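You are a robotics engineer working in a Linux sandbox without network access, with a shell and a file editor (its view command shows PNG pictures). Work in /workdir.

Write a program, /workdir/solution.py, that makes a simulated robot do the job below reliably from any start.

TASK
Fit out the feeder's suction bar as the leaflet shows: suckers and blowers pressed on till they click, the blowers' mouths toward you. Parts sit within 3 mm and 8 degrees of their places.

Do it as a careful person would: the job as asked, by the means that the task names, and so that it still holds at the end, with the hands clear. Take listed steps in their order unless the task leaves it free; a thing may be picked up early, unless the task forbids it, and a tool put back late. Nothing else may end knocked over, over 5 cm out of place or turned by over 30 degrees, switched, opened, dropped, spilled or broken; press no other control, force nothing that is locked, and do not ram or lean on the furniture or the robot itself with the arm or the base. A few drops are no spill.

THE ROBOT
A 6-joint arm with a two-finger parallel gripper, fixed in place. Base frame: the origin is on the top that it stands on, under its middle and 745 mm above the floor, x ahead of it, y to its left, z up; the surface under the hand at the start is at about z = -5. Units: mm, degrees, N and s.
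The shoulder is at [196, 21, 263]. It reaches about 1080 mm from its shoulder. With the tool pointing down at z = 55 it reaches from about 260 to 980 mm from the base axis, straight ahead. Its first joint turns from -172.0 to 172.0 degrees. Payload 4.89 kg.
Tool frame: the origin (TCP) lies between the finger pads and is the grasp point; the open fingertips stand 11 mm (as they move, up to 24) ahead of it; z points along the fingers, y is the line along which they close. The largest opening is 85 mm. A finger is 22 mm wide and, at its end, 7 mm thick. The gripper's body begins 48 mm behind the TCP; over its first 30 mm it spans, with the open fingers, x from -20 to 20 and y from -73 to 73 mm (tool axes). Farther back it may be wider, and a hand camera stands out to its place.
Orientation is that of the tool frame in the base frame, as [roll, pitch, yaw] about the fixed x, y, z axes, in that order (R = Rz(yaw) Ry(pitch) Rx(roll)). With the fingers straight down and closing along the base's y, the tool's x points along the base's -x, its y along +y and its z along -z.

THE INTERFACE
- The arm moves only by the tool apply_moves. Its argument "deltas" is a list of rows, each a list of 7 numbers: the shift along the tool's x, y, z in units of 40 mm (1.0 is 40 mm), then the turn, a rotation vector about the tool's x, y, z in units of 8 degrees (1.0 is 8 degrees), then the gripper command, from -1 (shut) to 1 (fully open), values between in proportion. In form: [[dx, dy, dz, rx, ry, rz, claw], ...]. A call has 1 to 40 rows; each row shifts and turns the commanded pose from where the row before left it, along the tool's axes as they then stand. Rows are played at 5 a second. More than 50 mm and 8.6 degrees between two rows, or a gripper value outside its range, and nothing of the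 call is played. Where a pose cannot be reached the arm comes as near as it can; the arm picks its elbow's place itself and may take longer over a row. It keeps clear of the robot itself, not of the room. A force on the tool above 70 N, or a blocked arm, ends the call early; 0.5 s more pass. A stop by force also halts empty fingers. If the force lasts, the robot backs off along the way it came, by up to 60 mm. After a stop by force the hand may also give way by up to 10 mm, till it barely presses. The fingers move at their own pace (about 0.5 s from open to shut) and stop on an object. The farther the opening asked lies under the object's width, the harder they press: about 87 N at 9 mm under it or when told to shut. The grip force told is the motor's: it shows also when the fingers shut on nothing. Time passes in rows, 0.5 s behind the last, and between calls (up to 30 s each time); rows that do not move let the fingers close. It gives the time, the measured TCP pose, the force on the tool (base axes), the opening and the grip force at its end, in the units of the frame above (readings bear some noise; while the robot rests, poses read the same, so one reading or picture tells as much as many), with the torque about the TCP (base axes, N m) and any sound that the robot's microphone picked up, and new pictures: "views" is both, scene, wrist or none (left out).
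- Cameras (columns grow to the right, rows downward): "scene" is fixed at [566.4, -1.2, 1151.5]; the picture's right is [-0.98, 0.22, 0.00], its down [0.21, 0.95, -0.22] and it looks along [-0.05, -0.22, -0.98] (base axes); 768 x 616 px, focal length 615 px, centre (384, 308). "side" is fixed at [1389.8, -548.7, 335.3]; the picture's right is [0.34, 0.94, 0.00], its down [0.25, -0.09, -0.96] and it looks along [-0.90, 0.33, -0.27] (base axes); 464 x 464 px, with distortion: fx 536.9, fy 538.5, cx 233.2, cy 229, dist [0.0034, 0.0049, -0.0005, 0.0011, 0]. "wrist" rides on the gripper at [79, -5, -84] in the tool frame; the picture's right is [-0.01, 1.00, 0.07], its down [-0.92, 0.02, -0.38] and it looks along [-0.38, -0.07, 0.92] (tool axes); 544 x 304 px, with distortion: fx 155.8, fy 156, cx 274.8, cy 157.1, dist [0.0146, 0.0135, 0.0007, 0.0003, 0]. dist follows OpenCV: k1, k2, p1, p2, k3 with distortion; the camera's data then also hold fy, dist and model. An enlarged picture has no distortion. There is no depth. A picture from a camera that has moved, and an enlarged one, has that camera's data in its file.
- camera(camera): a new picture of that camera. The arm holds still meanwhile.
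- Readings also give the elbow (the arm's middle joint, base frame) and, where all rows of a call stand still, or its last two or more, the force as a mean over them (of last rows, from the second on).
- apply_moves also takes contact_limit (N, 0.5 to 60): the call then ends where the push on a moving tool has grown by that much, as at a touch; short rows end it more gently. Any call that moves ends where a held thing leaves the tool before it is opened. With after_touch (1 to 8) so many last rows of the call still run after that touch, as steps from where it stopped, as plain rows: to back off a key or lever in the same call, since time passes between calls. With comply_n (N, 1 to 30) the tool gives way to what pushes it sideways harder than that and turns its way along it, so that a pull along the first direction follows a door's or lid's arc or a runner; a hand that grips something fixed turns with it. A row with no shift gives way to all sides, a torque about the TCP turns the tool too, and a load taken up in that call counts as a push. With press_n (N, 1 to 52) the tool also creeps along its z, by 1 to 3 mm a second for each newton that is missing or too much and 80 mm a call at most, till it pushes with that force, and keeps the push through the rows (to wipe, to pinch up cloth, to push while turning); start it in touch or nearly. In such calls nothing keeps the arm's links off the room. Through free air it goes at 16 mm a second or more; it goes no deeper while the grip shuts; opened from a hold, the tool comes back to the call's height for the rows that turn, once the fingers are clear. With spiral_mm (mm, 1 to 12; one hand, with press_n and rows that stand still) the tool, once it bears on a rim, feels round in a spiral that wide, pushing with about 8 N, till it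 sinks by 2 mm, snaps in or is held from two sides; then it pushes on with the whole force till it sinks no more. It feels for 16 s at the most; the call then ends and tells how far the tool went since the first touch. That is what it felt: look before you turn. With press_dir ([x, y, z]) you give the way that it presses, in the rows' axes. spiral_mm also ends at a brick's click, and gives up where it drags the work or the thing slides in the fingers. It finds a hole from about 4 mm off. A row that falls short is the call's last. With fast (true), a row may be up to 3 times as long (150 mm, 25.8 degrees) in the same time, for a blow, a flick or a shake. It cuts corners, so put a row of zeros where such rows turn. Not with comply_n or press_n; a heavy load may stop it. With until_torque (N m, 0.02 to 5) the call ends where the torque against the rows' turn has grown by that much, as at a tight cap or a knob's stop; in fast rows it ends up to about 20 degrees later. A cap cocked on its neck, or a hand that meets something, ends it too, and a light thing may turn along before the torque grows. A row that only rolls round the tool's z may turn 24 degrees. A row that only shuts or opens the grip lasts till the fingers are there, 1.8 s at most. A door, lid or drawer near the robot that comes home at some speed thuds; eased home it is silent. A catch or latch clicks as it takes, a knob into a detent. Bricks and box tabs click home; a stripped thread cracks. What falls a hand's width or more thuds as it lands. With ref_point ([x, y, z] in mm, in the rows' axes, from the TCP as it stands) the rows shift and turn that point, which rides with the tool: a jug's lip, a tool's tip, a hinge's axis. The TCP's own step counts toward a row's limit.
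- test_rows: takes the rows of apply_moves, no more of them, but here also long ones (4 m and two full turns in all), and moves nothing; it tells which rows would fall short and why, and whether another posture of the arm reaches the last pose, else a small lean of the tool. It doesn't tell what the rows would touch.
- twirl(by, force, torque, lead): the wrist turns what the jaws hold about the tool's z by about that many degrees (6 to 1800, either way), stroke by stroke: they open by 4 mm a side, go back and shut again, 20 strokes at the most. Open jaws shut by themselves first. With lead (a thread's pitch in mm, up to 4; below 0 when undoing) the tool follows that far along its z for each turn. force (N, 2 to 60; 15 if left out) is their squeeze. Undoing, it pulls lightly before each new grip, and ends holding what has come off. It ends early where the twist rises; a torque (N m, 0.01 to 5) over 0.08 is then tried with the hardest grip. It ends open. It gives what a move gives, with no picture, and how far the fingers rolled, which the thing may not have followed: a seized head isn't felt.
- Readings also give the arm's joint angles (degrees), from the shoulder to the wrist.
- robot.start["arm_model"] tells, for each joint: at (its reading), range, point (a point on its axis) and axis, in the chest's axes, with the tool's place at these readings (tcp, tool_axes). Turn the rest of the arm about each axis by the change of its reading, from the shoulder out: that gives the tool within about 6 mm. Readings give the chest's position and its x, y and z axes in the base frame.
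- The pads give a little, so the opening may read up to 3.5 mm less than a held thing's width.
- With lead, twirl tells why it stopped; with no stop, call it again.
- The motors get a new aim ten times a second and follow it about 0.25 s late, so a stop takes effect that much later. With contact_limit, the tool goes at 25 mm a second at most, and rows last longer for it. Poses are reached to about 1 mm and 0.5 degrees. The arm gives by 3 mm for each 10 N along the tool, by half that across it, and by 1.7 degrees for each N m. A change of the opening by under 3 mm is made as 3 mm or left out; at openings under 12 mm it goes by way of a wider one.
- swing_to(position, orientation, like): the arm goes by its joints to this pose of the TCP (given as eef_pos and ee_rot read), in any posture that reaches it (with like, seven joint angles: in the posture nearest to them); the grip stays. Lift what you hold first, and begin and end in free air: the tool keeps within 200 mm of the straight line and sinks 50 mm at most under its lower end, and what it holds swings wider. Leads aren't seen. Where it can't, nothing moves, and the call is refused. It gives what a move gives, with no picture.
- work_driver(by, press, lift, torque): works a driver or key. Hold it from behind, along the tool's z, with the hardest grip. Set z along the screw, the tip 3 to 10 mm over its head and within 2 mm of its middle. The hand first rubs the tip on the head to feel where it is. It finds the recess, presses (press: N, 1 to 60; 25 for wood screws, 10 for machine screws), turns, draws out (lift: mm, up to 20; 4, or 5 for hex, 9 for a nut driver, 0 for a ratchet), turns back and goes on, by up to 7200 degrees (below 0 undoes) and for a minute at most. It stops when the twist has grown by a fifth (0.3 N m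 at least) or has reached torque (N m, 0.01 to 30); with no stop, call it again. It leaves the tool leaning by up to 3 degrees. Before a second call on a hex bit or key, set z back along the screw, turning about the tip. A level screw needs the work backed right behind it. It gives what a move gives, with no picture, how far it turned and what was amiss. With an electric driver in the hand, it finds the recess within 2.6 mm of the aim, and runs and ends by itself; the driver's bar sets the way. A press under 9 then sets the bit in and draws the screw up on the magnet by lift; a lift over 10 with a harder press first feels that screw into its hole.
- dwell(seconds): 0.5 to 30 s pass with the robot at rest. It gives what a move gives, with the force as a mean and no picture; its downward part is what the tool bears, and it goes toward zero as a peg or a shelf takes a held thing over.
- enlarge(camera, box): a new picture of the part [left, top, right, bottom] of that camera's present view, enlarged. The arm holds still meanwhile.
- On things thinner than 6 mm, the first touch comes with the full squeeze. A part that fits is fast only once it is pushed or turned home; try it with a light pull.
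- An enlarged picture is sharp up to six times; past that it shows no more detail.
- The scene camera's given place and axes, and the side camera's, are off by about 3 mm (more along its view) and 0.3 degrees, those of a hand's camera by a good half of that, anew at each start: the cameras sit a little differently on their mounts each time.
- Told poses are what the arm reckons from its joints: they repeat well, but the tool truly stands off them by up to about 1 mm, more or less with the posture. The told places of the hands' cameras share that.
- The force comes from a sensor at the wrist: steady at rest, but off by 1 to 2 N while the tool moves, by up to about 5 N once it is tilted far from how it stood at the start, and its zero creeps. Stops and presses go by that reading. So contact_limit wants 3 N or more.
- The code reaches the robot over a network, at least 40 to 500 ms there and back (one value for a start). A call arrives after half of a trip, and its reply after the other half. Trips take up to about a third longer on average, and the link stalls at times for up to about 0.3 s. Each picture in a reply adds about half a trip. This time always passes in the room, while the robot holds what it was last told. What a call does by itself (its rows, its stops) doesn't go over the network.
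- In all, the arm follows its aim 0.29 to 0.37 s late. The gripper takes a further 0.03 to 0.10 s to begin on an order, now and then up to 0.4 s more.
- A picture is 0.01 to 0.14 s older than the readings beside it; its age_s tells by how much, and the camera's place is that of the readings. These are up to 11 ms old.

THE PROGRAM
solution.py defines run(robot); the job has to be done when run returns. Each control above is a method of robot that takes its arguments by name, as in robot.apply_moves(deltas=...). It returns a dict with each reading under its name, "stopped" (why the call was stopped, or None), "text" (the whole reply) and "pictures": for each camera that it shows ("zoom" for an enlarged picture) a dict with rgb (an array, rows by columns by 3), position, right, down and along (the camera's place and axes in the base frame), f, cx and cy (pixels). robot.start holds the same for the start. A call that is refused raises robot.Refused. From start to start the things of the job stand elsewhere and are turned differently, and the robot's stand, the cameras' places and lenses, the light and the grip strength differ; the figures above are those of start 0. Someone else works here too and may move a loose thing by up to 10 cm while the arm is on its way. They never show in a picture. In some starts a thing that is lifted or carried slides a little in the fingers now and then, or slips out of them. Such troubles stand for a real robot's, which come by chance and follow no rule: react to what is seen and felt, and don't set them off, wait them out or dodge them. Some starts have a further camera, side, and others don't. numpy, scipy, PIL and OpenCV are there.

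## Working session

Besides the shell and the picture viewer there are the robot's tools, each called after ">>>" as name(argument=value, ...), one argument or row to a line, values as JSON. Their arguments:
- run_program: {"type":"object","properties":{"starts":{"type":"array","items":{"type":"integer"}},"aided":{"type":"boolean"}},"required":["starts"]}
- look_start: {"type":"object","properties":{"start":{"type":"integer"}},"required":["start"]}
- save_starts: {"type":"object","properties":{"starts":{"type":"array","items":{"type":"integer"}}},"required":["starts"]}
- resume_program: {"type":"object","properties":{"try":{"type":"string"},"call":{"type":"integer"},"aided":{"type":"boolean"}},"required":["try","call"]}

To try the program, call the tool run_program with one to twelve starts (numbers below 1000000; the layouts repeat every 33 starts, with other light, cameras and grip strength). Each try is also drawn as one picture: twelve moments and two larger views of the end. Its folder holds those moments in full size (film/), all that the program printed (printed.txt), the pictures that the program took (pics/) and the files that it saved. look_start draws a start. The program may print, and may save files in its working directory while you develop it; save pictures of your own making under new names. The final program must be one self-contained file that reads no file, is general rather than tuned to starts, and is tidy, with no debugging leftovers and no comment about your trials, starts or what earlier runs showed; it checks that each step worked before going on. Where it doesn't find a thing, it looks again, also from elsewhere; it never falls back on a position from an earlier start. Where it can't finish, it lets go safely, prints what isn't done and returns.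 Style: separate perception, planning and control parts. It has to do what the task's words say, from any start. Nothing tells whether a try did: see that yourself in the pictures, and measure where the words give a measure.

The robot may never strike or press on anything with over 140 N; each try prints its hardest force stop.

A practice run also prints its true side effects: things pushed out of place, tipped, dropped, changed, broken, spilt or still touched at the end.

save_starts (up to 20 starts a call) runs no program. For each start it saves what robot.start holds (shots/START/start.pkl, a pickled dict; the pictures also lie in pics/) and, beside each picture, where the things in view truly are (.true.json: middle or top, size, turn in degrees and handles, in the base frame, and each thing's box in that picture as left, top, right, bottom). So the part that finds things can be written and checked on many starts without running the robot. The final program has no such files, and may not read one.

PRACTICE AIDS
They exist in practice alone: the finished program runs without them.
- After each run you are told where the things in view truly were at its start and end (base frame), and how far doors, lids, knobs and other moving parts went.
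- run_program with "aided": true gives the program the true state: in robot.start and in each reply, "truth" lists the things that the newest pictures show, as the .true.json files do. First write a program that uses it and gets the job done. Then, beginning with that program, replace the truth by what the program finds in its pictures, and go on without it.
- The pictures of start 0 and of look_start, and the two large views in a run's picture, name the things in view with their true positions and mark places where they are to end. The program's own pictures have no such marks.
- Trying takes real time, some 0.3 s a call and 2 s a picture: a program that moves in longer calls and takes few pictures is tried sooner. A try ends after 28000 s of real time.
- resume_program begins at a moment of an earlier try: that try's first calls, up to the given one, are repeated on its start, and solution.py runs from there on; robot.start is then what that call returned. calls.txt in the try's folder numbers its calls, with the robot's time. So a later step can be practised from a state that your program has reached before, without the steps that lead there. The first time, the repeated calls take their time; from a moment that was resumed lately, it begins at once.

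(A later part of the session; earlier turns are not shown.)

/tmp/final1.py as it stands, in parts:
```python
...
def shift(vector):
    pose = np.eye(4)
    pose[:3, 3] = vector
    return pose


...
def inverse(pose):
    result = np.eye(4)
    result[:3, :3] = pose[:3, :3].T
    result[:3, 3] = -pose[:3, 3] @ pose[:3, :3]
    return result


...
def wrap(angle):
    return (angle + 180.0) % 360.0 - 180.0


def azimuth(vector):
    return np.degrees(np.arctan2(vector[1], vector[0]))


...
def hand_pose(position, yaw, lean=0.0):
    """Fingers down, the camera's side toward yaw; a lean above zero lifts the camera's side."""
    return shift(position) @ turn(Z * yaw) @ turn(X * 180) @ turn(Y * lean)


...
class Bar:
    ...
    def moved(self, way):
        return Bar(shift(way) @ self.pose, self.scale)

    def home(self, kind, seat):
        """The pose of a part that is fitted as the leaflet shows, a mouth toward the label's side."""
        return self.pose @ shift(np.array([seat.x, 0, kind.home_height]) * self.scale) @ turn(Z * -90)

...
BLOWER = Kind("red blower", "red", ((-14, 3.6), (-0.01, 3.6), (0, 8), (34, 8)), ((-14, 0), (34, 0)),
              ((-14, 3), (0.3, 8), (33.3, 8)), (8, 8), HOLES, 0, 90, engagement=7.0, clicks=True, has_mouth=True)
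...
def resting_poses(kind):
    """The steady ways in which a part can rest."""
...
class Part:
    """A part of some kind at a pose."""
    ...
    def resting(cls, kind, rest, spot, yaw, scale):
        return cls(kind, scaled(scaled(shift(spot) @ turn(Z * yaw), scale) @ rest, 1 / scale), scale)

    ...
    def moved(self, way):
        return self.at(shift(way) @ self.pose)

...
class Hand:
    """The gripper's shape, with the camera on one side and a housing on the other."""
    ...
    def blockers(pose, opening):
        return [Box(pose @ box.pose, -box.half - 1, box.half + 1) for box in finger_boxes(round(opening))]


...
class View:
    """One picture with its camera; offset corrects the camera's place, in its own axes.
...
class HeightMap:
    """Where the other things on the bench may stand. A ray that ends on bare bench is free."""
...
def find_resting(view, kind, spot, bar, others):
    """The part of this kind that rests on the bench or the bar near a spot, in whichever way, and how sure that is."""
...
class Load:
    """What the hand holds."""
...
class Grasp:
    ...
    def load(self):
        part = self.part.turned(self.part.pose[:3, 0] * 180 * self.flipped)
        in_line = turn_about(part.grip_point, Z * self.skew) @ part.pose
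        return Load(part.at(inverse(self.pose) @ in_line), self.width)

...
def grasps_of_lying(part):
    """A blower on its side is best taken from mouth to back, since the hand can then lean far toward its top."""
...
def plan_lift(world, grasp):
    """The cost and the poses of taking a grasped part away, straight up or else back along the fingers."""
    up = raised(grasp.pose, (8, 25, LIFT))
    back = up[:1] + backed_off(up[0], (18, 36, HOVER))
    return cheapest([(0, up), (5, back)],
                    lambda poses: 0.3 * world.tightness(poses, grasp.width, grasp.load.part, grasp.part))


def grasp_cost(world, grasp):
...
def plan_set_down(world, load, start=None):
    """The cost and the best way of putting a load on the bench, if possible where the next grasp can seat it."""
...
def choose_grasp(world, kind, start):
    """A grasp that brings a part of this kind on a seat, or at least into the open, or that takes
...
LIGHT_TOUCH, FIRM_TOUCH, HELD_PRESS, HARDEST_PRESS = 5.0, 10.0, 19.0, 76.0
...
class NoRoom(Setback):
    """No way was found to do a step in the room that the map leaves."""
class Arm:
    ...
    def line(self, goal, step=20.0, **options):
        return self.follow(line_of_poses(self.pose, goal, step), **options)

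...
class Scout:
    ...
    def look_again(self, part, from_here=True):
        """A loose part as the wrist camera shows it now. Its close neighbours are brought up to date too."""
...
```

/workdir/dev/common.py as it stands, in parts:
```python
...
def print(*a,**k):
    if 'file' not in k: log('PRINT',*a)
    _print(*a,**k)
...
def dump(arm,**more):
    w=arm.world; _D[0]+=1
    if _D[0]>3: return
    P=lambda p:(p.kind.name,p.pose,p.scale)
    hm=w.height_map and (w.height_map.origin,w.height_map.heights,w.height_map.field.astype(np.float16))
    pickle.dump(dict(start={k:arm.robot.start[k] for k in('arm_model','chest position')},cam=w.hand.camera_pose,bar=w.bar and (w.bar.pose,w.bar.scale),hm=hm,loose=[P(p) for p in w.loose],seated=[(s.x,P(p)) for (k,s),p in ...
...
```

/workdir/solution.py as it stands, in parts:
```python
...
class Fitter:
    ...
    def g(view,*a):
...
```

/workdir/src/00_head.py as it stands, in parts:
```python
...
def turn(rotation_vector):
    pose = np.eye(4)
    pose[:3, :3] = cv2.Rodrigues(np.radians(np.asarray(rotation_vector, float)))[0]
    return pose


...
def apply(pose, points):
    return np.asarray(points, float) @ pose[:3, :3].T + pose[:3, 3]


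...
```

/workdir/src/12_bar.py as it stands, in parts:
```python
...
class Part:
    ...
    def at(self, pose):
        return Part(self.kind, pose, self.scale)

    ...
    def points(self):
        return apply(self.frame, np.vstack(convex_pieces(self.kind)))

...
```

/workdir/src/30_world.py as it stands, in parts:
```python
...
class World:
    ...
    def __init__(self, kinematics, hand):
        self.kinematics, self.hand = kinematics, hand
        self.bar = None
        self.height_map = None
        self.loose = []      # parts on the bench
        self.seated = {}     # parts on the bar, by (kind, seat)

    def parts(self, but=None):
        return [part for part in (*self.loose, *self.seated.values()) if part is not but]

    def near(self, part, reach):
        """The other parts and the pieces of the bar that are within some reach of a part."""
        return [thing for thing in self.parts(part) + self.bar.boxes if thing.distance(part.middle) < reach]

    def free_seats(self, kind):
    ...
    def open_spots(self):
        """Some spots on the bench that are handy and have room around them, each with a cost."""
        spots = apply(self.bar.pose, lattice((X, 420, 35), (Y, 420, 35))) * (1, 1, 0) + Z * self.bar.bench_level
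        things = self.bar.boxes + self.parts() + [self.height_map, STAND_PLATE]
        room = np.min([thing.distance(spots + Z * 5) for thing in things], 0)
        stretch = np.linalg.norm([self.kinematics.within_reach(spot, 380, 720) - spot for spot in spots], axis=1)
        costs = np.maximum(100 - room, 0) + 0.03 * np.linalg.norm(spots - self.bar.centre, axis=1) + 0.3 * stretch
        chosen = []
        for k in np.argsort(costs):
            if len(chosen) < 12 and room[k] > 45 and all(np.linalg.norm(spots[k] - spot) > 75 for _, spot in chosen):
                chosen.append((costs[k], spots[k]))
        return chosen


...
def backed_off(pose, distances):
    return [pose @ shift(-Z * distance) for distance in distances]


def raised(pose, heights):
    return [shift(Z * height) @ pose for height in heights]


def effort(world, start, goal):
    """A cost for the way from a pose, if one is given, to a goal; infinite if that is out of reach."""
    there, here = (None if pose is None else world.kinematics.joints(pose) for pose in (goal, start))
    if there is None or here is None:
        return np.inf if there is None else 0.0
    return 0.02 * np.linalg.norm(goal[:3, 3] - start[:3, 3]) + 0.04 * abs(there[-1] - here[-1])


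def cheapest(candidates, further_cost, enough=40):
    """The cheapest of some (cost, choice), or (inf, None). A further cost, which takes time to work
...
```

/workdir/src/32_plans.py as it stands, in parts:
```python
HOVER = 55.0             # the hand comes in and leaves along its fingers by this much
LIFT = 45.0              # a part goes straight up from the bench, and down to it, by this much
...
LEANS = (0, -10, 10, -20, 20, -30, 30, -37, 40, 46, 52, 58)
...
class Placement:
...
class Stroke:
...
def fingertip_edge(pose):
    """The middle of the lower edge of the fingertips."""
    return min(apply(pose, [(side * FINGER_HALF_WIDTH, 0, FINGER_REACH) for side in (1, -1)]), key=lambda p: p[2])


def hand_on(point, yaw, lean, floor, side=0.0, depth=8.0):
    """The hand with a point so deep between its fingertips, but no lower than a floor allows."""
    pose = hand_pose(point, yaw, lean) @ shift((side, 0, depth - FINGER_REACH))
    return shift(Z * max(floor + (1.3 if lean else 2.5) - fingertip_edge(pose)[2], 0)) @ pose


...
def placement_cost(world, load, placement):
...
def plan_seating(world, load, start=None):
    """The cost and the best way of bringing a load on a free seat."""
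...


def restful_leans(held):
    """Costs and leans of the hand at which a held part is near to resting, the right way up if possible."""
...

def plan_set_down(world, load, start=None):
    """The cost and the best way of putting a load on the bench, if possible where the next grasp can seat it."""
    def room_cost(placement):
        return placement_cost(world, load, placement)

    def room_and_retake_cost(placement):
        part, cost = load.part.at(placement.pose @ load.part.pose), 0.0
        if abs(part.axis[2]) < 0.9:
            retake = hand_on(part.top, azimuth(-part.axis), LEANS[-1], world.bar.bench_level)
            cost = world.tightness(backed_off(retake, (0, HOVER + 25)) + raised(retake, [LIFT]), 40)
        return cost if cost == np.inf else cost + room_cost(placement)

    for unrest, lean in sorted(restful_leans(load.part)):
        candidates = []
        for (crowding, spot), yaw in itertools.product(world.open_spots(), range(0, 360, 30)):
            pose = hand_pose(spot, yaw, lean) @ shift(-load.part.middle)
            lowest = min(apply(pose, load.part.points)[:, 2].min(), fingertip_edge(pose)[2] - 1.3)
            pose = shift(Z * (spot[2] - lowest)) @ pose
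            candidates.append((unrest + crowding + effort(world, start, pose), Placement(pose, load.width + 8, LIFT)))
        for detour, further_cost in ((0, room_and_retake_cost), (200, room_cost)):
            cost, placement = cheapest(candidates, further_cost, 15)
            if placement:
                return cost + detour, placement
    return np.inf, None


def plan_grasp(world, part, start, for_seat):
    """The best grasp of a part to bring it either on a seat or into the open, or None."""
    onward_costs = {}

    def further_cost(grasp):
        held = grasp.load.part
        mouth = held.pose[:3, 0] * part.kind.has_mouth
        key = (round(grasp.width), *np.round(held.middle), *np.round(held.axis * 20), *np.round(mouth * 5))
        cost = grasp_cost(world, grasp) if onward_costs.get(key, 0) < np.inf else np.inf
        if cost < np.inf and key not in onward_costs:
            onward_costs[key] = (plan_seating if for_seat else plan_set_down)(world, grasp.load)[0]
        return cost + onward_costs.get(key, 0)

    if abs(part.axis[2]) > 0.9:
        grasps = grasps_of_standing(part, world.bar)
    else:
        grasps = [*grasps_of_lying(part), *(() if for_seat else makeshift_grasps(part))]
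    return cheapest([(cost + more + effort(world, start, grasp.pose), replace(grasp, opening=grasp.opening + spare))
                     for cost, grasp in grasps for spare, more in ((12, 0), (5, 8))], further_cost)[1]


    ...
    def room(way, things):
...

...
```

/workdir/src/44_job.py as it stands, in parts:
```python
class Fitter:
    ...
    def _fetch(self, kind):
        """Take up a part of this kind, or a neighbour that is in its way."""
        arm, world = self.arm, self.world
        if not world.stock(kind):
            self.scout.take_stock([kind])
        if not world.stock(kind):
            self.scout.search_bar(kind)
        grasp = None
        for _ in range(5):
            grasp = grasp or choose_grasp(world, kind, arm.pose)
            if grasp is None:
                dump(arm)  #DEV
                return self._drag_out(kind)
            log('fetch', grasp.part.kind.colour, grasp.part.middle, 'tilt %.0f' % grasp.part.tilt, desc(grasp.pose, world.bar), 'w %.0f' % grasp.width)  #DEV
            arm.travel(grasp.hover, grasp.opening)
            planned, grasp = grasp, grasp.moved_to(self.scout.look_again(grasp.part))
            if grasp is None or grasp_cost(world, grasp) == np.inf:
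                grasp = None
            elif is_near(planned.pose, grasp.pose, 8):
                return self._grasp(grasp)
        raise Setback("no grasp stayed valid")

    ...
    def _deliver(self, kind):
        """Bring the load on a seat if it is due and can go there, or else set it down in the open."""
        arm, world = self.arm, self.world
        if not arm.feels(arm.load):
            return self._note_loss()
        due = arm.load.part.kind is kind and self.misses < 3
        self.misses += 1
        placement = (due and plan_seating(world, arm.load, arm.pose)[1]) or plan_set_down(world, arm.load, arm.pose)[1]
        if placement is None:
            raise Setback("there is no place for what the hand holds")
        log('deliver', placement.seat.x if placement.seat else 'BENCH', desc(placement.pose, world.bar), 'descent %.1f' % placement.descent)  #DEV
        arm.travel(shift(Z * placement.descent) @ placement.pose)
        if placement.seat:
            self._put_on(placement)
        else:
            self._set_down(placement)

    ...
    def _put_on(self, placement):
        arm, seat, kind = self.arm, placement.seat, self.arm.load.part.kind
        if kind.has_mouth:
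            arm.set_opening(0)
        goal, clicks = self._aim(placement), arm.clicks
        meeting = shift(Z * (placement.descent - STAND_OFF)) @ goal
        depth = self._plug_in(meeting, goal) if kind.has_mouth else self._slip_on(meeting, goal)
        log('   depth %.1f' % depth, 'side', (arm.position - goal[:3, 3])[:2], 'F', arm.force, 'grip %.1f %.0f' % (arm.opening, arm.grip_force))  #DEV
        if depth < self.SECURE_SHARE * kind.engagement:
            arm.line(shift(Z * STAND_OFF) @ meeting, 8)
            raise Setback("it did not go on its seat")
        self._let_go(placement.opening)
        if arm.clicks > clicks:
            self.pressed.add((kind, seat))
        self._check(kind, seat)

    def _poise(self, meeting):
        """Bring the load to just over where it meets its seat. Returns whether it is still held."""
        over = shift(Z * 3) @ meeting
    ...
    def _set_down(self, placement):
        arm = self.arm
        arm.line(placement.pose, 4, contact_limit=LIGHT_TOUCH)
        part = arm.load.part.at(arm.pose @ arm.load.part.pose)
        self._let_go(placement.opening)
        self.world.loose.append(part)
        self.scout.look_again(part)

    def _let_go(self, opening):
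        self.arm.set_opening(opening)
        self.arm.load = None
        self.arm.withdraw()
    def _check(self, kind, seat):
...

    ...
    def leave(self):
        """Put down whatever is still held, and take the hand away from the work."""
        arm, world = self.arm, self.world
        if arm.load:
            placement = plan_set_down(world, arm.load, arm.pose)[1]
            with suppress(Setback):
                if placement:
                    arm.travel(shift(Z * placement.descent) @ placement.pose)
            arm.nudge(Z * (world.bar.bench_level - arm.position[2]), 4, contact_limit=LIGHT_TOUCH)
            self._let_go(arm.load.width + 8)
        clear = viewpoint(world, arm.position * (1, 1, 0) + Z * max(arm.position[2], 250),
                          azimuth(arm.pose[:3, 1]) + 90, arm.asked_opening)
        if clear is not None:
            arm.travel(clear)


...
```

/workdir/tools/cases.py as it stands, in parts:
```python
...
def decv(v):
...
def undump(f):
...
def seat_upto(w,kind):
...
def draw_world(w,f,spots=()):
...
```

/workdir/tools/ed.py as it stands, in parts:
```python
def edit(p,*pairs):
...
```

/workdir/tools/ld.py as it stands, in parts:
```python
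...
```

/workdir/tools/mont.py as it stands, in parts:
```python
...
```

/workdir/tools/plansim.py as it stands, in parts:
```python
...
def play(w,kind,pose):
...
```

View /tmp/m.png

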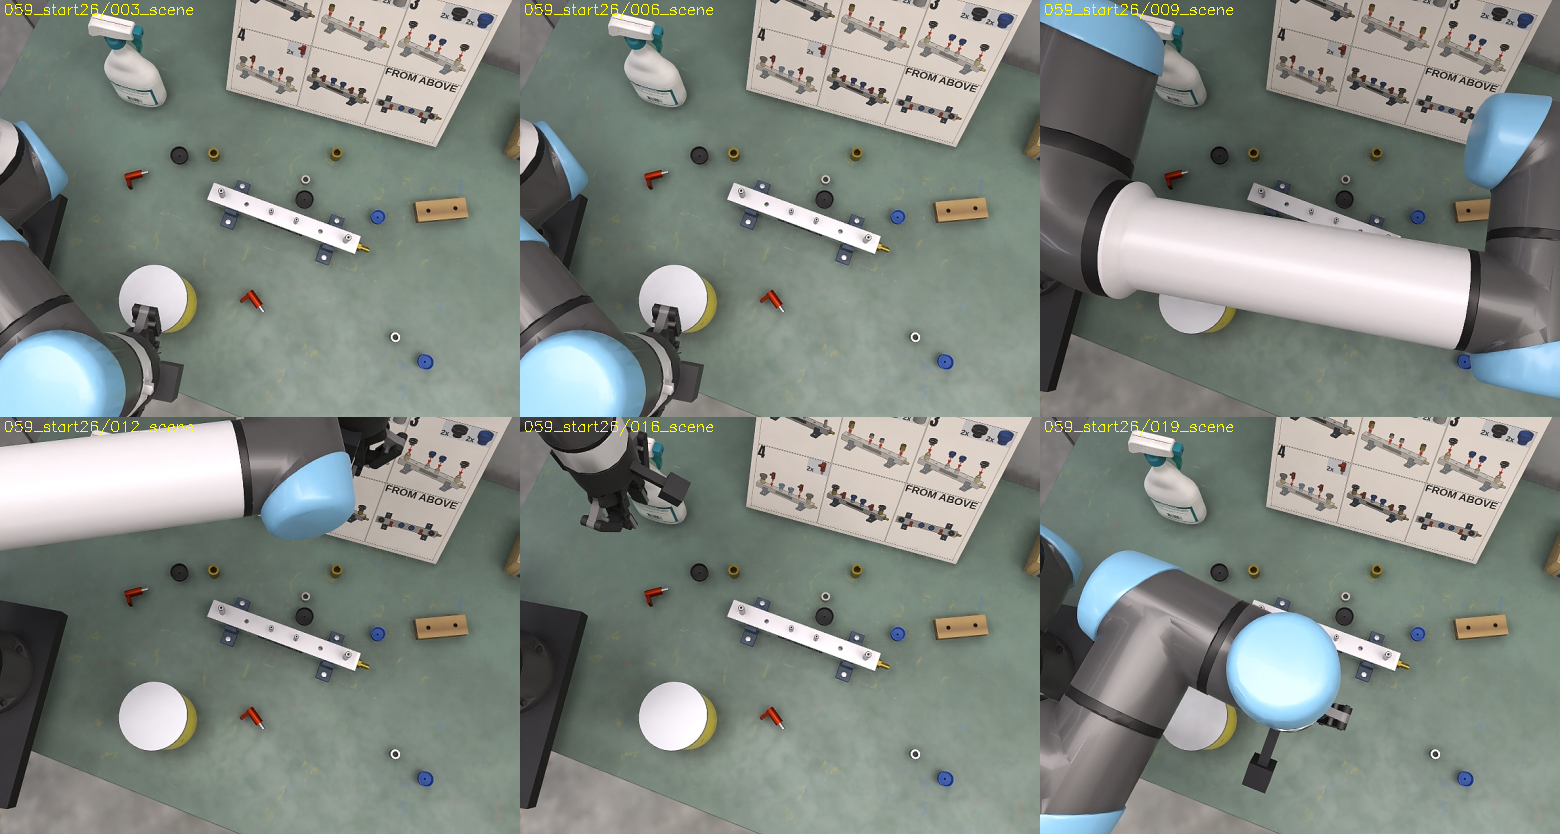

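```bash
cd /workdir && cat > /tmp/mk26.py <<'E'
import sys,json; sys.argv=['x','0','0','red']
exec(open('tools/plansim.py').read().split("if __name__")[0])
np.set_printoptions(precision=1,suppress=True,linewidth=200)
w,D=undump('runs/061_start26/dump1.pkl')
names=['%03d_scene'%k for k in (6,9,12,16,19)]+['%03d_wrist'%k for k in (7,10,13,17,20)]
views=[]
for v,n in zip(D['views'],names):
    v=dict(v); v['png']=np.fromfile('runs/059_start26/pics/%s.png'%n,np.uint8); j=json.load(open('runs/059_start26/pics/%s.json'%n))
    if 'wrist' in n: v['eye']=np.array(j['position']); v['axes']=np.c_[j['right'],j['down'],j['along']]
    views.append(decv(v))
w.height_map=HeightMap(views,w.bar,w.parts(),w.kinematics.root)
D['hm']=(w.height_map.origin,w.height_map.heights,w.height_map.field.astype(np.float16)); os.makedirs('runs/259_start26',exist_ok=True); pickle.dump(D,open('runs/259_start26/dump1.pkl','wb'))
kind=BLOWER; seat_upto(w,kind); w.loose=[]
draw_world(w,'/tmp/w.png',w.open_spots())
for near in ((625,152),(478,178)):
  for k in list(w.seated):
    if k[0] is BLOWER: del w.seated[k]
  s=min(kind.seats,key=lambda s:np.linalg.norm(w.bar.home(kind,s)[:2,3]-near)); w.seated[kind,s]=Part(kind,w.bar.home(kind,s),w.bar.scale)
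  R=resting_poses(kind)
  p=Part.resting(kind,R[0],np.r_[363,313,w.bar.bench_level],180,w.bar.scale); w.loose=[p]
  t=time.time(); r=play(w,kind,hand_pose(np.r_[363,313,80],180)); print(r,'%.0f s'%(time.time()-t),flush=True)
E
export OMP_NUM_THREADS=1; timeout 550 python3 -c "import os
exec(open('/tmp/mk26.py').read())"; rm -rf /tmp/d259; mv runs/259_start26 /tmp/d259
```

```text
['red90', 'ok'] 22 s
['red90', 'tw', 'ok'] 23 s
```

View /tmp/w.png

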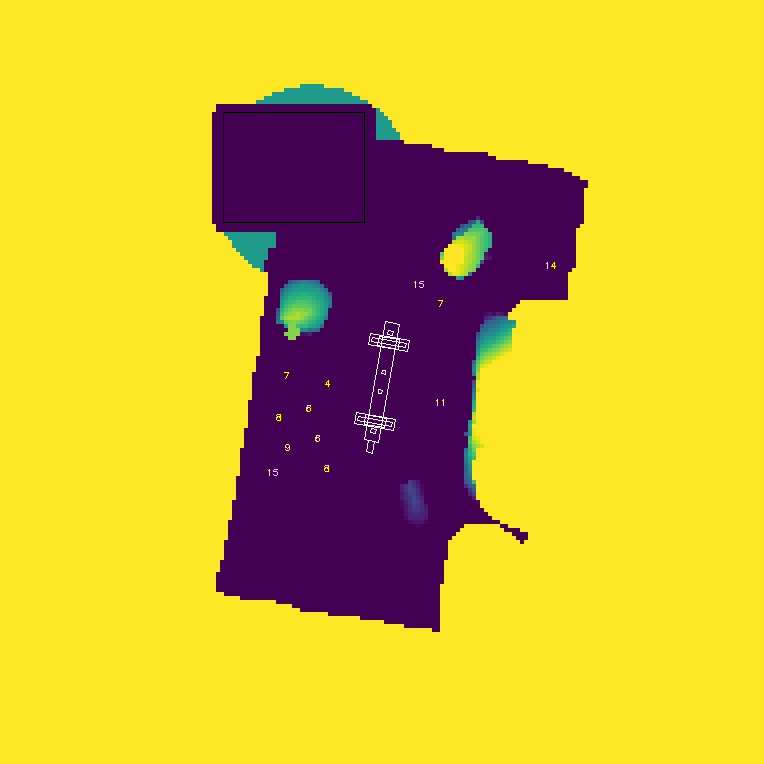

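```bash
cd /workdir && diff runs/059_start26/solution.py /tmp/final1.py && echo same; cat > /tmp/r26.py <<'E'
import sys,json; sys.argv=['x','0','0','red']
exec(open('tools/plansim.py').read().split("if __name__")[0])
np.set_printoptions(precision=2,suppress=True,linewidth=200)
w,D=undump('/tmp/d259/dump1.pkl')
def V(n):
    j=json.load(open('runs/059_start26/pics/%s.json'%n)); j['rgb']=cv2.imread('runs/059_start26/pics/%s.png'%n)[:,:,::-1].copy()
    cam=np.eye(4); cam[:3]=np.c_[j['right'],j['down'],j['along'],j['position']]; pose=cam@inverse(w.hand.camera_pose)
    return View(j,blockers=Hand.blockers(pose,45),bench_tint=D['views'][-1]['bench_tint']),pose
kind=BLOWER; seat_upto(w,kind); w.loose=[]
s=min(kind.seats,key=lambda s:np.linalg.norm(w.bar.home(kind,s)[:2,3]-(625,152))); w.seated[kind,s]=Part(kind,w.bar.home(kind,s),w.bar.scale)
d=lambda pose:'at %s yaw %.0f lean %.0f'%(pose[:3,3].round(),azimuth(pose[:3,1])+90,np.degrees(np.arcsin(pose[2,0])))
for n,c in (('473_zoom',(241,213)),('488_zoom',(363,313)),('506_zoom',(363,313))):
    v,pose=V(n); w.loose=[]
    p,m=find_resting(v,BLOWER,np.r_[c,6],w.bar,w.parts()); print(n,d(pose),'part',p.middle,p.axis,p.pose[:3,0],m)
    w.loose=[p]; g=choose_grasp(w,kind,pose); print('  grasp',d(g.pose),g.width,g.opening)
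    w.loose=[]; c,pl=plan_set_down(w,g.load,plan_lift(w,g)[1][-1]); print('  down',c,d(pl.pose))
    for dz in (-1,-.5,.5,1):
        load=Load(g.load.part.moved(np.array([0,0,dz])),g.width)
        c,pl=plan_set_down(w,load,plan_lift(w,g)[1][-1]); print('  down',dz,c,d(pl.pose))
E
export OMP_NUM_THREADS=1; timeout 550 python3 /tmp/r26.py
```

```text
sameTraceback (most recent call last):
  File "/tmp/r26.py", line 14, in <module>
    p,m=find_resting(v,BLOWER,np.r_[c,6],w.bar,w.parts()); print(n,d(pose),'part',p.middle,p.axis,p.pose[:3,0],m)
        ~~~~~~~~~~~~^^^^^^^^^^^^^^^^^^^^^^^^^^^^^^^^^^^^^
  File "/workdir/src/26_parts.py", line 154, in find_resting
    fits.append((part, support * isolation(view, part, others, on_bench) * (1 if is_usual else 0.9)))
                                 ~~~~~~~~~^^^^^^^^^^^^^^^^^^^^^^^^^^^^^^
  File "/workdir/src/26_parts.py", line 95, in isolation
    colour = view.colours[part.kind.colour]
             ^^^^^^^^^^^^
    val = self.func(instance)
  File "/workdir/src/20_view.py", line 85, in colours
    return colour_evidence(self, self.bench_colour)
                                 ^^^^^^^^^^^^^^^^^
    val = self.func(instance)
  File "/workdir/src/20_view.py", line 81, in bench_colour
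    return np.average(self.rgb.reshape(-1, 3), 0, self.bench_likeness.ravel() + 1e-3)
                                                  ^^^^^^^^^^^^^^^^^^^
    val = self.func(instance)
  File "/workdir/src/20_view.py", line 75, in bench_likeness
    alike = some[np.linalg.norm(some - self.bench_tint, axis=1) < 0.09]
                                ~~~~~^~~~~~~~~~~~~~~~~
TypeError: unsupported operand type(s) for -: 'float' and 'NoneType'
```

```bash
cd /workdir && sed -i "s/bench_tint=D\['views'\]\[-1\]\['bench_tint'\]/bench_tint=bench_tint([decv(v) for v in D['views'][5:]],w.bar)/" /tmp/r26.py; export OMP_NUM_THREADS=1; timeout 550 python3 /tmp/r26.py
```

```text
473_zoom at [266. 214.  73.] yaw 205 lean 30 part [242.16 213.2    6.49] [-0.9  -0.43  0.  ] [ 0.42 -0.9   0.12] 0.5044389851902886
  grasp at [253. 218.  25.] yaw 205 lean 10 15.917309274900957 27.91730927490096
  down 413.75024666477384 at [601. 311.  25.] yaw -30 lean 10
  down -1 413.44536205292314 at [601. 311.  25.] yaw -30 lean 10
  down -0.5 413.5975725135298 at [601. 311.  25.] yaw -30 lean 10
  down 0.5 413.43284433041157 at [600. 311.  26.] yaw -30 lean 10
  down 1 413.1064276146369 at [600. 311.  26.] yaw -30 lean 10
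488_zoom at [387. 305.  75.] yaw 180 lean 30 part [364.63 314.22   6.49] [-1.   -0.01  0.  ] [ 0.01 -0.99  0.12] 0.5380023541085942
  grasp at [353. 306.  25.] yaw 181 lean 0 32.82945037948322 44.82945037948322
  down 393.4468581120176 at [625. 307.  25.] yaw -30 lean 0
  down -1 393.4054678916174 at [625. 307.  24.] yaw -30 lean 0
  down -0.5 393.42607298195696 at [625. 307.  25.] yaw -30 lean 0
  down 0.5 393.4678238875248 at [625. 307.  26.] yaw -30 lean 0
  down 1 393.48897091405223 at [625. 307.  26.] yaw -30 lean 0
506_zoom at [364. 305.  80.] yaw 180 lean 10 part [365.1  314.8    6.49] [-1.  0.  0.] [-0.   -0.99  0.12] 0.667858177821723
  grasp at [354. 306.  25.] yaw 180 lean 0 32.82945037948322 44.82945037948322
  down 393.4708516190185 at [625. 307.  25.] yaw -30 lean 0
  down -1 393.4294656574373 at [625. 307.  24.] yaw -30 lean 0
  down -0.5 393.4500686076272 at [625. 307.  25.] yaw -30 lean 0
  down 0.5 393.49181529739684 at [625. 307.  26.] yaw -30 lean 0
  down 1 393.51296024839553 at [625. 307.  26.] yaw -30 lean 0
```

```bash
cd /workdir && cat >> /tmp/r26.py <<'E'
    for c0,g in grasps_of_lying(p):
        if g.width>20 and abs(wrap(azimuth(g.pose[:3,1])+90-azimuth(p.axis)))<10:
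            g=replace(g,opening=g.opening+12); w.loose=[p]; gc=grasp_cost(w,g); w.loose=[p]; c1,pl1=plan_set_down(w,g.load); w.loose=[]
            t=time.time(); c,pl=plan_set_down(w,g.load,shift(Z*45)@g.pose); print('     ',d(g.pose),'%.0f %.0f'%(c0,gc),'plan %.0f'%c1,pl1 and d(pl1.pose),'real %.0f'%c,pl and d(pl.pose),'%.2f s'%(time.time()-t))
E
export OMP_NUM_THREADS=1; timeout 550 python3 /tmp/r26.py | grep -v "  down"; python3 tools/mont.py /tmp/m.png 2 760 $(ls runs/059_start26/film/* | sed -n '5,6p;12,13p'); ls runs/059_start26/film/
```

```text
473_zoom at [266. 214.  73.] yaw 205 lean 30 part [242.16 213.2    6.49] [-0.9  -0.43  0.  ] [ 0.42 -0.9   0.12] 0.5044389851902886
  grasp at [253. 218.  25.] yaw 205 lean 10 15.917309274900957 27.91730927490096
      at [235. 201.  25.] yaw 205 lean 0 0 inf plan 382 at [625. 307.  25.] yaw -30 lean 0 real 382 at [625. 307.  25.] yaw -30 lean 0 0.63 s
      at [233. 199.  25.] yaw 205 lean -10 2 inf plan 370 at [378. 322.  25.] yaw 0 lean -10 real 370 at [378. 322.  25.] yaw 0 lean -10 0.45 s
      at [238. 202.  25.] yaw 205 lean 10 2 inf plan 404 at [622. 308.  25.] yaw -30 lean 10 real 404 at [622. 308.  25.] yaw -30 lean 10 0.62 s
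      at [230. 198.  26.] yaw 205 lean -20 4 inf plan 371 at [380. 322.  26.] yaw 0 lean -20 real 371 at [380. 322.  26.] yaw 0 lean -20 0.44 s
      at [240. 203.  26.] yaw 205 lean 20 4 0 plan 567 at [704.  -4.  26.] yaw 240 lean 20 real 571 at [362. 303.  26.] yaw 210 lean 20 0.62 s
      at [228. 197.  26.] yaw 205 lean -30 6 inf plan 366 at [637.  -0.  26.] yaw 30 lean -30 real 366 at [637.  -0.  26.] yaw 30 lean -30 0.11 s
      at [243. 204.  26.] yaw 205 lean 30 6 0 plan 565 at [563.  21.  26.] yaw 210 lean 30 real 571 at [360. 305.  26.] yaw 180 lean 30 0.67 s
      at [227. 197.  26.] yaw 205 lean -37 7 inf plan 368 at [639.   1.  26.] yaw 30 lean -36 real 368 at [639.   1.  26.] yaw 30 lean -36 0.12 s
      at [245. 205.  25.] yaw 205 lean 40 8 0 plan 565 at [565.  22.  25.] yaw 210 lean 40 real 571 at [362. 305.  25.] yaw 180 lean 40 0.67 s
      at [246. 206.  24.] yaw 205 lean 46 9 0 plan 565 at [566.  22.  24.] yaw 210 lean 46 real 571 at [363. 305.  24.] yaw 180 lean 46 0.67 s
      at [247. 206.  23.] yaw 205 lean 52 10 0 plan 566 at [630. -24.  23.] yaw 210 lean 52 real 571 at [364. 305.  23.] yaw 180 lean 52 0.64 s
      at [248. 206.  22.] yaw 205 lean 58 12 10 plan 566 at [631. -23.  22.] yaw 210 lean 58 real 571 at [365. 305.  22.] yaw 180 lean 58 0.65 s
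488_zoom at [387. 305.  75.] yaw 180 lean 30 part [364.63 314.22   6.49] [-1.   -0.01  0.  ] [ 0.01 -0.99  0.12] 0.5380023541085942
  grasp at [353. 306.  25.] yaw 181 lean 0 32.82945037948322 44.82945037948322
      at [353. 306.  25.] yaw 181 lean 0 0 9 plan 382 at [625. 307.  25.] yaw -30 lean 0 real 393 at [625. 307.  25.] yaw -30 lean 0 0.66 s
      at [351. 306.  25.] yaw 181 lean -10 2 inf plan 373 at [627. 306.  25.] yaw -30 lean -10 real 379 at [378. 322.  25.] yaw 0 lean -10 0.26 s
      at [356. 306.  25.] yaw 181 lean 10 2 0 plan 404 at [622. 308.  25.] yaw -30 lean 10 real 416 at [622. 308.  25.] yaw -30 lean 10 0.67 s
      at [348. 306.  26.] yaw 181 lean -20 4 inf plan 372 at [630. 304.  26.] yaw -30 lean -20 real 380 at [380. 322.  26.] yaw 0 lean -20 0.32 s
      at [359. 306.  26.] yaw 181 lean 20 4 0 plan 509 at [513. 332.  26.] yaw 0 lean 20 real 568 at [357. 305.  26.] yaw 180 lean 20 0.63 s
      at [345. 306.  26.] yaw 181 lean -30 6 inf plan 366 at [637.  -0.  26.] yaw 30 lean -30 real 379 at [637.  -0.  26.] yaw 30 lean -30 0.28 s
      at [361. 306.  26.] yaw 181 lean 30 6 0 plan 524 at [511. 332.  26.] yaw 0 lean 30 real 568 at [360. 305.  26.] yaw 180 lean 30 0.67 s
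      at [344. 306.  26.] yaw 181 lean -37 7 inf plan 368 at [639.   1.  26.] yaw 30 lean -36 real 381 at [639.   1.  26.] yaw 30 lean -36 0.29 s
      at [364. 306.  25.] yaw 181 lean 40 8 0 plan 565 at [565.  22.  25.] yaw 210 lean 40 real 568 at [362. 305.  25.] yaw 180 lean 40 0.66 s
      at [365. 306.  24.] yaw 181 lean 46 9 0 plan 565 at [566.  22.  24.] yaw 210 lean 46 real 568 at [363. 305.  24.] yaw 180 lean 46 0.69 s
      at [366. 306.  23.] yaw 181 lean 52 10 0 plan 566 at [630. -24.  23.] yaw 210 lean 52 real 568 at [364. 305.  23.] yaw 180 lean 52 0.66 s
      at [367. 306.  22.] yaw 181 lean 58 12 0 plan 566 at [631. -23.  22.] yaw 210 lean 58 real 568 at [365. 305.  22.] yaw 180 lean 58 0.63 s
506_zoom at [364. 305.  80.] yaw 180 lean 10 part [365.1  314.8    6.49] [-1.  0.  0.] [-0.   -0.99  0.12] 0.667858177821723
  grasp at [354. 306.  25.] yaw 180 lean 0 32.82945037948322 44.82945037948322
      at [354. 306.  25.] yaw 180 lean 0 0 10 plan 382 at [625. 307.  25.] yaw -30 lean 0 real 393 at [625. 307.  25.] yaw -30 lean 0 0.65 s
      at [351. 306.  25.] yaw 180 lean -10 2 inf plan 373 at [627. 306.  25.] yaw -30 lean -10 real 379 at [378. 322.  25.] yaw 0 lean -10 0.27 s
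      at [356. 306.  25.] yaw 180 lean 10 2 0 plan 404 at [622. 308.  25.] yaw -30 lean 10 real 416 at [622. 308.  25.] yaw -30 lean 10 0.65 s
      at [348. 306.  26.] yaw 180 lean -20 4 inf plan 372 at [630. 304.  26.] yaw -30 lean -20 real 380 at [380. 322.  26.] yaw 0 lean -20 0.28 s
      at [359. 306.  26.] yaw 180 lean 20 4 0 plan 509 at [513. 332.  26.] yaw 0 lean 20 real 568 at [357. 305.  26.] yaw 180 lean 20 0.63 s
      at [346. 306.  26.] yaw 180 lean -30 6 inf plan 366 at [637.  -0.  26.] yaw 30 lean -30 real 379 at [637.  -0.  26.] yaw 30 lean -30 0.28 s
      at [362. 306.  26.] yaw 180 lean 30 6 0 plan 524 at [511. 332.  26.] yaw 0 lean 30 real 568 at [360. 305.  26.] yaw 180 lean 30 0.63 s
      at [344. 306.  26.] yaw 180 lean -37 7 inf plan 368 at [639.   1.  26.] yaw 30 lean -36 real 381 at [639.   1.  26.] yaw 30 lean -36 0.29 s
      at [364. 306.  25.] yaw 180 lean 40 8 0 plan 565 at [565.  22.  25.] yaw 210 lean 40 real 568 at [362. 305.  25.] yaw 180 lean 40 0.62 s
      at [365. 306.  24.] yaw 180 lean 46 9 0 plan 565 at [566.  22.  24.] yaw 210 lean 46 real 568 at [363. 305.  24.] yaw 180 lean 46 0.68 s
      at [366. 306.  23.] yaw 180 lean 52 10 0 plan 566 at [630. -24.  23.] yaw 210 lean 52 real 568 at [364. 305.  23.] yaw 180 lean 52 0.63 s
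      at [367. 306.  22.] yaw 180 lean 58 12 0 plan 566 at [631. -23.  22.] yaw 210 lean 58 real 568 at [365. 305.  22.] yaw 180 lean 58 0.66 s
00_0s.png
01_21s.png
02_70s.png
03_120s.png
04_188s.png
05_291s.png
06_486s.png
07_637s.png
08_813s.png
09_1001s.png
10_1284s.png
11_1610s.png
```

View /tmp/m.png

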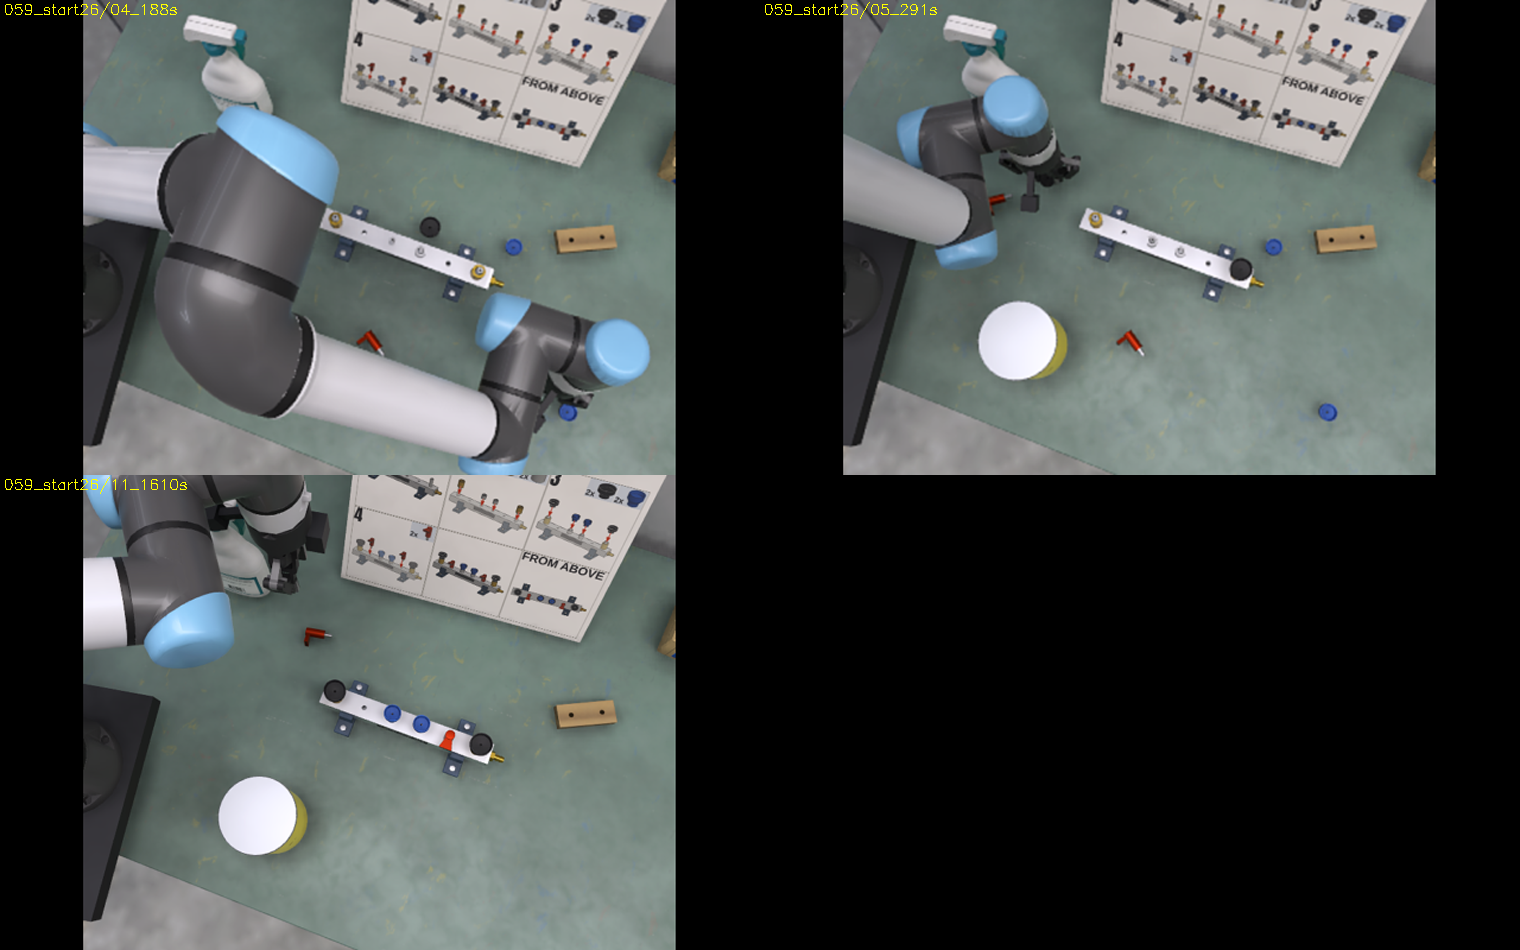

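```bash
cd /workdir && cat tools/ed.py; sed -n 1,30p src/00_head.py; python3 - <<'E'
exec(open('/workdir/tools/ed.py').read())
edit('30_world.py',
('''        self.seated = {}     # parts on the bar, by (kind, seat)
''','''        self.seated = {}     # parts on the bar, by (kind, seat)
        self.tried = []      # spots where parts were set down since the last one went on the bar

    def without(self, part):
        """The world as it will be once a loose part has been taken up."""
        later = copy(self)
        later.loose = [other for other in self.loose if other is not part]
        return later
'''),
('''"""Some spots on the bench that are handy and have room around them, each with a cost."""''',
 '''"""Some spots on the bench, each with a cost. The best are handy, roomy and not yet tried."""'''),
('''        chosen = []
        for k in np.argsort(costs):
            if len(chosen) < 12 and room[k] > 45 and all(np.linalg.norm(spots[k] - spot) > 75 for _, spot in chosen):
''','''        costs += 60 * sum(np.linalg.norm(spots - spot, axis=1) < 80 for spot in self.tried)
        chosen = []
        for k in np.argsort(costs):
            if len(chosen) < 36 and room[k] > 45 and all(np.linalg.norm(spots[k] - spot) > 60 for _, spot in chosen):
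'''))
edit('32_plans.py',
('def plan_set_down(world, load, start=None):','def plan_grasp(','''class Clearing:
    """The free stretches of the bench, where a part is set down to be taken anew."""
    HEADINGS = range(0, 360, 15)

    def __init__(self, world):
        self.world, self.spots = world, world.open_spots()
        self._retake_costs = {}

    def _retake_cost(self, spot, heading):
        """How tight it is for the hand to lean far over the top of a part that lies about toward a heading."""
        def tightness(lean):
            top = spot + apply(turn(Z * heading), (15, 0, 8))
            left, right = (hand_on(top, heading + 180 + error, lean, spot[2]) for error in (4, -4))
            return self.world.tightness([left, right, *backed_off(left, [HOVER + 25]), *raised(right, [LIFT])], 40)

        if (*spot, heading) not in self._retake_costs:
            self._retake_costs[(*spot, heading)] = cheapest([(0, LEANS[-1]), (80, LEANS[-3])], tightness)[0]
        return self._retake_costs[(*spot, heading)]

    def plan_set_down(self, load, start=None):
        """The cost and the best way of putting a load down, if possible where the next grasp can seat it."""
        def placement(choice):
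            spot, heading = choice
            return Placement(shift(spot) @ turn(Z * heading) @ at_origin, load.width + 8, LIFT)

        def room_cost(choice):
            planned = placement(choice)
            return effort(self.world, start, planned.pose) + placement_cost(self.world, load, planned)

        def room_and_retake_cost(choice):
            cost = self._retake_cost(*choice) if abs(part.axis[2]) < 0.9 else 0.0
            return cost if cost == np.inf else cost + room_cost(choice)

        for unrest, lean in sorted(restful_leans(load.part)):
            pose = hand_pose(0 * Z, 0, lean) @ shift(-load.part.middle)
            part = load.part.at(pose @ load.part.pose)
            lowest = min(part.points[:, 2].min(), fingertip_edge(pose)[2] - 1.3)
            at_origin = shift(-Z * lowest) @ turn(-Z * azimuth(part.axis)) @ pose
            choices = [(unrest + cost, (spot, heading)) for cost, spot in self.spots for heading in self.HEADINGS]
            for detour, further_cost in ((0, room_and_retake_cost), (200, room_cost)):
                cost, choice = cheapest(choices, further_cost, 60)
                if choice:
                    return cost + detour, placement(choice)
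        return np.inf, None


'''),
('''    onward_costs = {}

    def further_cost(grasp):''','''    later, onward_costs = world.without(part), {}
    plan_onward = partial(plan_seating, later) if for_seat else Clearing(later).plan_set_down

    def further_cost(grasp):'''),
('(plan_seating if for_seat else plan_set_down)(world, grasp.load)[0]','plan_onward(grasp.load)[0]'))
edit('44_job.py',
('''        placement = (due and plan_seating(world, arm.load, arm.pose)[1]) or plan_set_down(world, arm.load, arm.pose)[1]
''','''        placement = due and plan_seating(world, arm.load, arm.pose)[1]
        placement = placement or Clearing(world).plan_set_down(arm.load, arm.pose)[1]
'''),
('placement = plan_set_down(world, arm.load, arm.pose)[1]','placement = Clearing(world).plan_set_down(arm.load, arm.pose)[1]'),
('''            self.pressed.add((kind, seat))
        self._check(kind, seat)

    def _poise''','''            self.pressed.add((kind, seat))
        self._check(kind, seat)
        self.world.tried.clear()

    def _poise'''),
('''        arm = self.arm
        arm.line(placement.pose, 4, contact_limit=LIGHT_TOUCH)
''','''        arm, world = self.arm, self.world
        arm.line(placement.pose, 4, contact_limit=LIGHT_TOUCH)
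'''),
('''        self.world.loose.append(part)
        self.scout.look_again(part)
''','''        world.loose.append(part)
        world.tried.append(part.middle)
        self.scout.look_again(part)
        if len(world.tried) % 4 == 0:
            raise NoRoom("no grasp of it reaches its seat")
'''))
E
grep -n "functools" src/00_head.py; grep -n "class Part" -A60 src/12_bar.py; cat tools/nominal.py; ls runs/*/dump1.pkl | wc -l
```

```text
def edit(p,*pairs):
    p='/workdir/src/'+p if '/' not in p else p
    s=open(p).read()
    for pr in pairs:
        if len(pr)==2:
            assert s.count(pr[0])==1,(p,pr[0],s.count(pr[0])); s=s.replace(*pr)
        else:
            i=s.index(pr[0]); j=s.index(pr[1],i+1) if pr[1] else len(s); s=s[:i]+pr[2]+s[j:]
    open(p,'w').write(s)
"""Fit out the feeder's suction bar: sleeves first, then suckers, then blowers.

The file has four parts: models (parts, bar, arm), perception, planning and control.
Lengths are in mm, angles in degrees, forces in N; poses are 4 x 4 matrices in the base frame.
"""
import itertools
from contextlib import suppress
from copy import copy
from dataclasses import dataclass, replace
from functools import cached_property, lru_cache

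import cv2
import numpy as np
from scipy import ndimage
from scipy.spatial.transform import Rotation

# ======================================================================================
# Models
# ======================================================================================

X, Y, Z = np.eye(3)


def shift(vector):
    pose = np.eye(4)
    pose[:3, 3] = vector
    return pose


def turn(rotation_vector):
10:from functools import cached_property, lru_cache
193:class Part:
194-    """A part of some kind at a pose."""
195-
196-    def __init__(self, kind, pose, scale):
197-        self.kind, self.pose, self.scale = kind, pose, scale
198-        self.frame = scaled(pose, scale)
199-        self.axis = pose[:3, 2]
200-        self.grip_point = apply(self.frame, Z * kind.grip[0])
201-        self.middle = apply(self.frame, Z * kind.height / 2)
202-        self.foot, self.top = apply(self.frame, [Z * kind.outline[0][0], Z * kind.height])
203-        self.width = 2 * kind.grip[1] * scale
204-
205-    @classmethod
206-    def resting(cls, kind, rest, spot, yaw, scale):
207-        return cls(kind, scaled(scaled(shift(spot) @ turn(Z * yaw), scale) @ rest, 1 / scale), scale)
208-
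209-    def at(self, pose):
210-        return Part(self.kind, pose, self.scale)
211-
212-    def moved(self, way):
213-        return self.at(shift(way) @ self.pose)
214-
215-    def turned(self, rotation_vector):
216-        """Turned about its middle."""
217-        return self.at(turn_about(self.middle, rotation_vector) @ self.pose)
218-
219-    @property
220-    def tilt(self):
221-        return angle_between(self.axis, Z)
222-
223-    @cached_property
224-    def points(self):
225-        return apply(self.frame, np.vstack(convex_pieces(self.kind)))
226-
227-    @property
228-    def floor(self):
229-        return self.points[:, 2].min()
230-
231-    def contour_from(self, eye):
232-        return visible_contour(self.kind, apply(inverse(self.pose), eye) / self.scale)
233-
234-    def mouth_distance(self, points):
235-        x, y, z = np.moveaxis(apply(inverse(self.pose), points) / self.scale, -1, 0)
236-        excess = np.stack([np.maximum(MOUTH_X[0] - x, x - MOUTH_X[1]), np.maximum(MOUTH_Z[0] - z, z - MOUTH_Z[1]),
237-                           np.abs(y) - np.interp(x, MOUTH_X, MOUTH_HALF_WIDTH)], -1)
238-        return self.scale * signed_length(excess)
239-
240-    def distance(self, points):
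241-        local = apply(inverse(self.pose), points) / self.scale
242-        radius, z = np.hypot(local[..., 0], local[..., 1]), local[..., 2]
243-        nearest = self.mouth_distance(points) if self.kind.has_mouth else np.inf
244-        for (z0, r0), (z1, r1) in zip(self.kind.outline, self.kind.outline[1:]):
245-            excess = np.stack([radius - max(r0, r1), np.maximum(z0 - z, z - z1)], -1)
246-            nearest = np.minimum(nearest, self.scale * signed_length(excess))
247-        return nearest
248-
249-    def hides(self, eye, points):
250-        way = unit(points - eye)
251-        reach = np.minimum(way @ (self.middle - eye), np.linalg.norm(points - eye, axis=-1) - 12)
252-        return np.any([self.distance(eye + way * (reach + d)[..., None]) < 1 for d in (-12, -6, 0, 6, 11)], 0)
253-
import sys,os
args=sys.argv[1:]; sys.argv=['x','0','1','up']
__name__='x'
exec(open('/workdir/tools/mapeval.py').read())
exec(open('/workdir/tools/plansim.py').read().split('\n',2)[2])
from scipy.spatial import cKDTree
def dense(t):
    a,b,h=t['size']; n=t['name']
    ring=lambda rx,ry,zs,x0=0:[(x0+rx*np.cos(q),ry*np.sin(q),z) for z in zs for q in np.arange(0,6.2,0.2)]
    Zs=lambda a,b:np.linspace(a,b,int((b-a)/10)+2)
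    if n=='spray bottle': p=ring(50,29,Zs(0,150),5)+ring(18,18,Zs(150,235),5)+[(x,y,z) for x in range(-55,41,8) for y in(-12,12) for z in(240,255,270)]
    elif 'bottle' in n: p=ring(a/2,b/2,Zs(0,h*.74))+ring(a*.35,a*.35,[h*.82])+ring(a*.17,a*.17,Zs(h*.8,h))
    elif 'can' in n or 'flask' in n: p=ring(a/2,b/2,Zs(0,h))
    elif 'carton' in n: p=[(x*a/2,y*b/2,z) for x in np.linspace(-1,1,12) for y in np.linspace(-1,1,10) for z in Zs(0,h)]
    elif 'corner' in n: p=[(x*a/2,y*b/2,z) for s in np.linspace(-1,1,12) for x,y in((s,1),(1,s)) for z in Zs(0,h)]
    elif 'dabber' in n: p=ring(14,14,Zs(0,h))+ring(28,28,Zs(0,35))
    else: return np.zeros((0,3))
    return apply(shift(np.array(t['centre'])-Z*h/2)@turn(Z*t['yaw']),np.array(p,float))
route0=route
def sim(fl):
    global route
    f,l=fl; w,D=undump(f)
    if 'views' not in D: return
    if 'old' not in args: w.height_map=HeightMap([decv(v) for v in D['views']],w.bar,w.parts(),w.kinematics.root)
    tree=cKDTree(np.vstack([dense(t) for t in POOL.get(l,{}).values()]+[[9e3,0,0]])); C=[]
    def route(w,a,j,b,op,held):
        r=route0(w,a,j,b,op,held)
        if r:
            js=[j]+[w.kinematics.joints(p) for p in r]; js=[q for q in js if q is not None]; c=[]
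            for q in [x for u,v in zip(js,js[1:]) for x in np.linspace(u,v,4)]:
                B=w.hand.balls(op); B=np.vstack([np.c_[apply(w.kinematics.pose(q),B[:,:3]),B[:,3]]]+[k.balls() for k in w.kinematics.links(q)[2:]])
                c.append((tree.query(B[:,:3])[0]-B[:,3]).min())
            C.append((min(c),min(c[0],c[-1])))
        return r
    t0=time.process_time(); out=[]; pose=D['pose']
    for k in LEAFLET_ORDER:
        for _ in range(2):
            r=play(w,k,pose); out.append(k.colour[:3]+':'+'/'.join(r) if r[-1]!='ok' or (len(r)>1 and not k.has_mouth) else str(len(r)))
            if w.seated:
                p=list(w.seated.values())[-1]; s=plan_press(w,p.top,20,pose,p)
                if s: pose=s.poses[0]@shift(-Z*HOVER)
    print(f.split('/')[1],'L%d'%l,' '.join(out),'clear',np.minimum(np.min(C,0),999),'%.0fs'%(time.process_time()-t0),flush=True)
sel=[d for d in dumps() if any(a in d[0] for a in args)]
k=int(os.environ['K'])
for d in sel[k::2]: sim(d)
87
```

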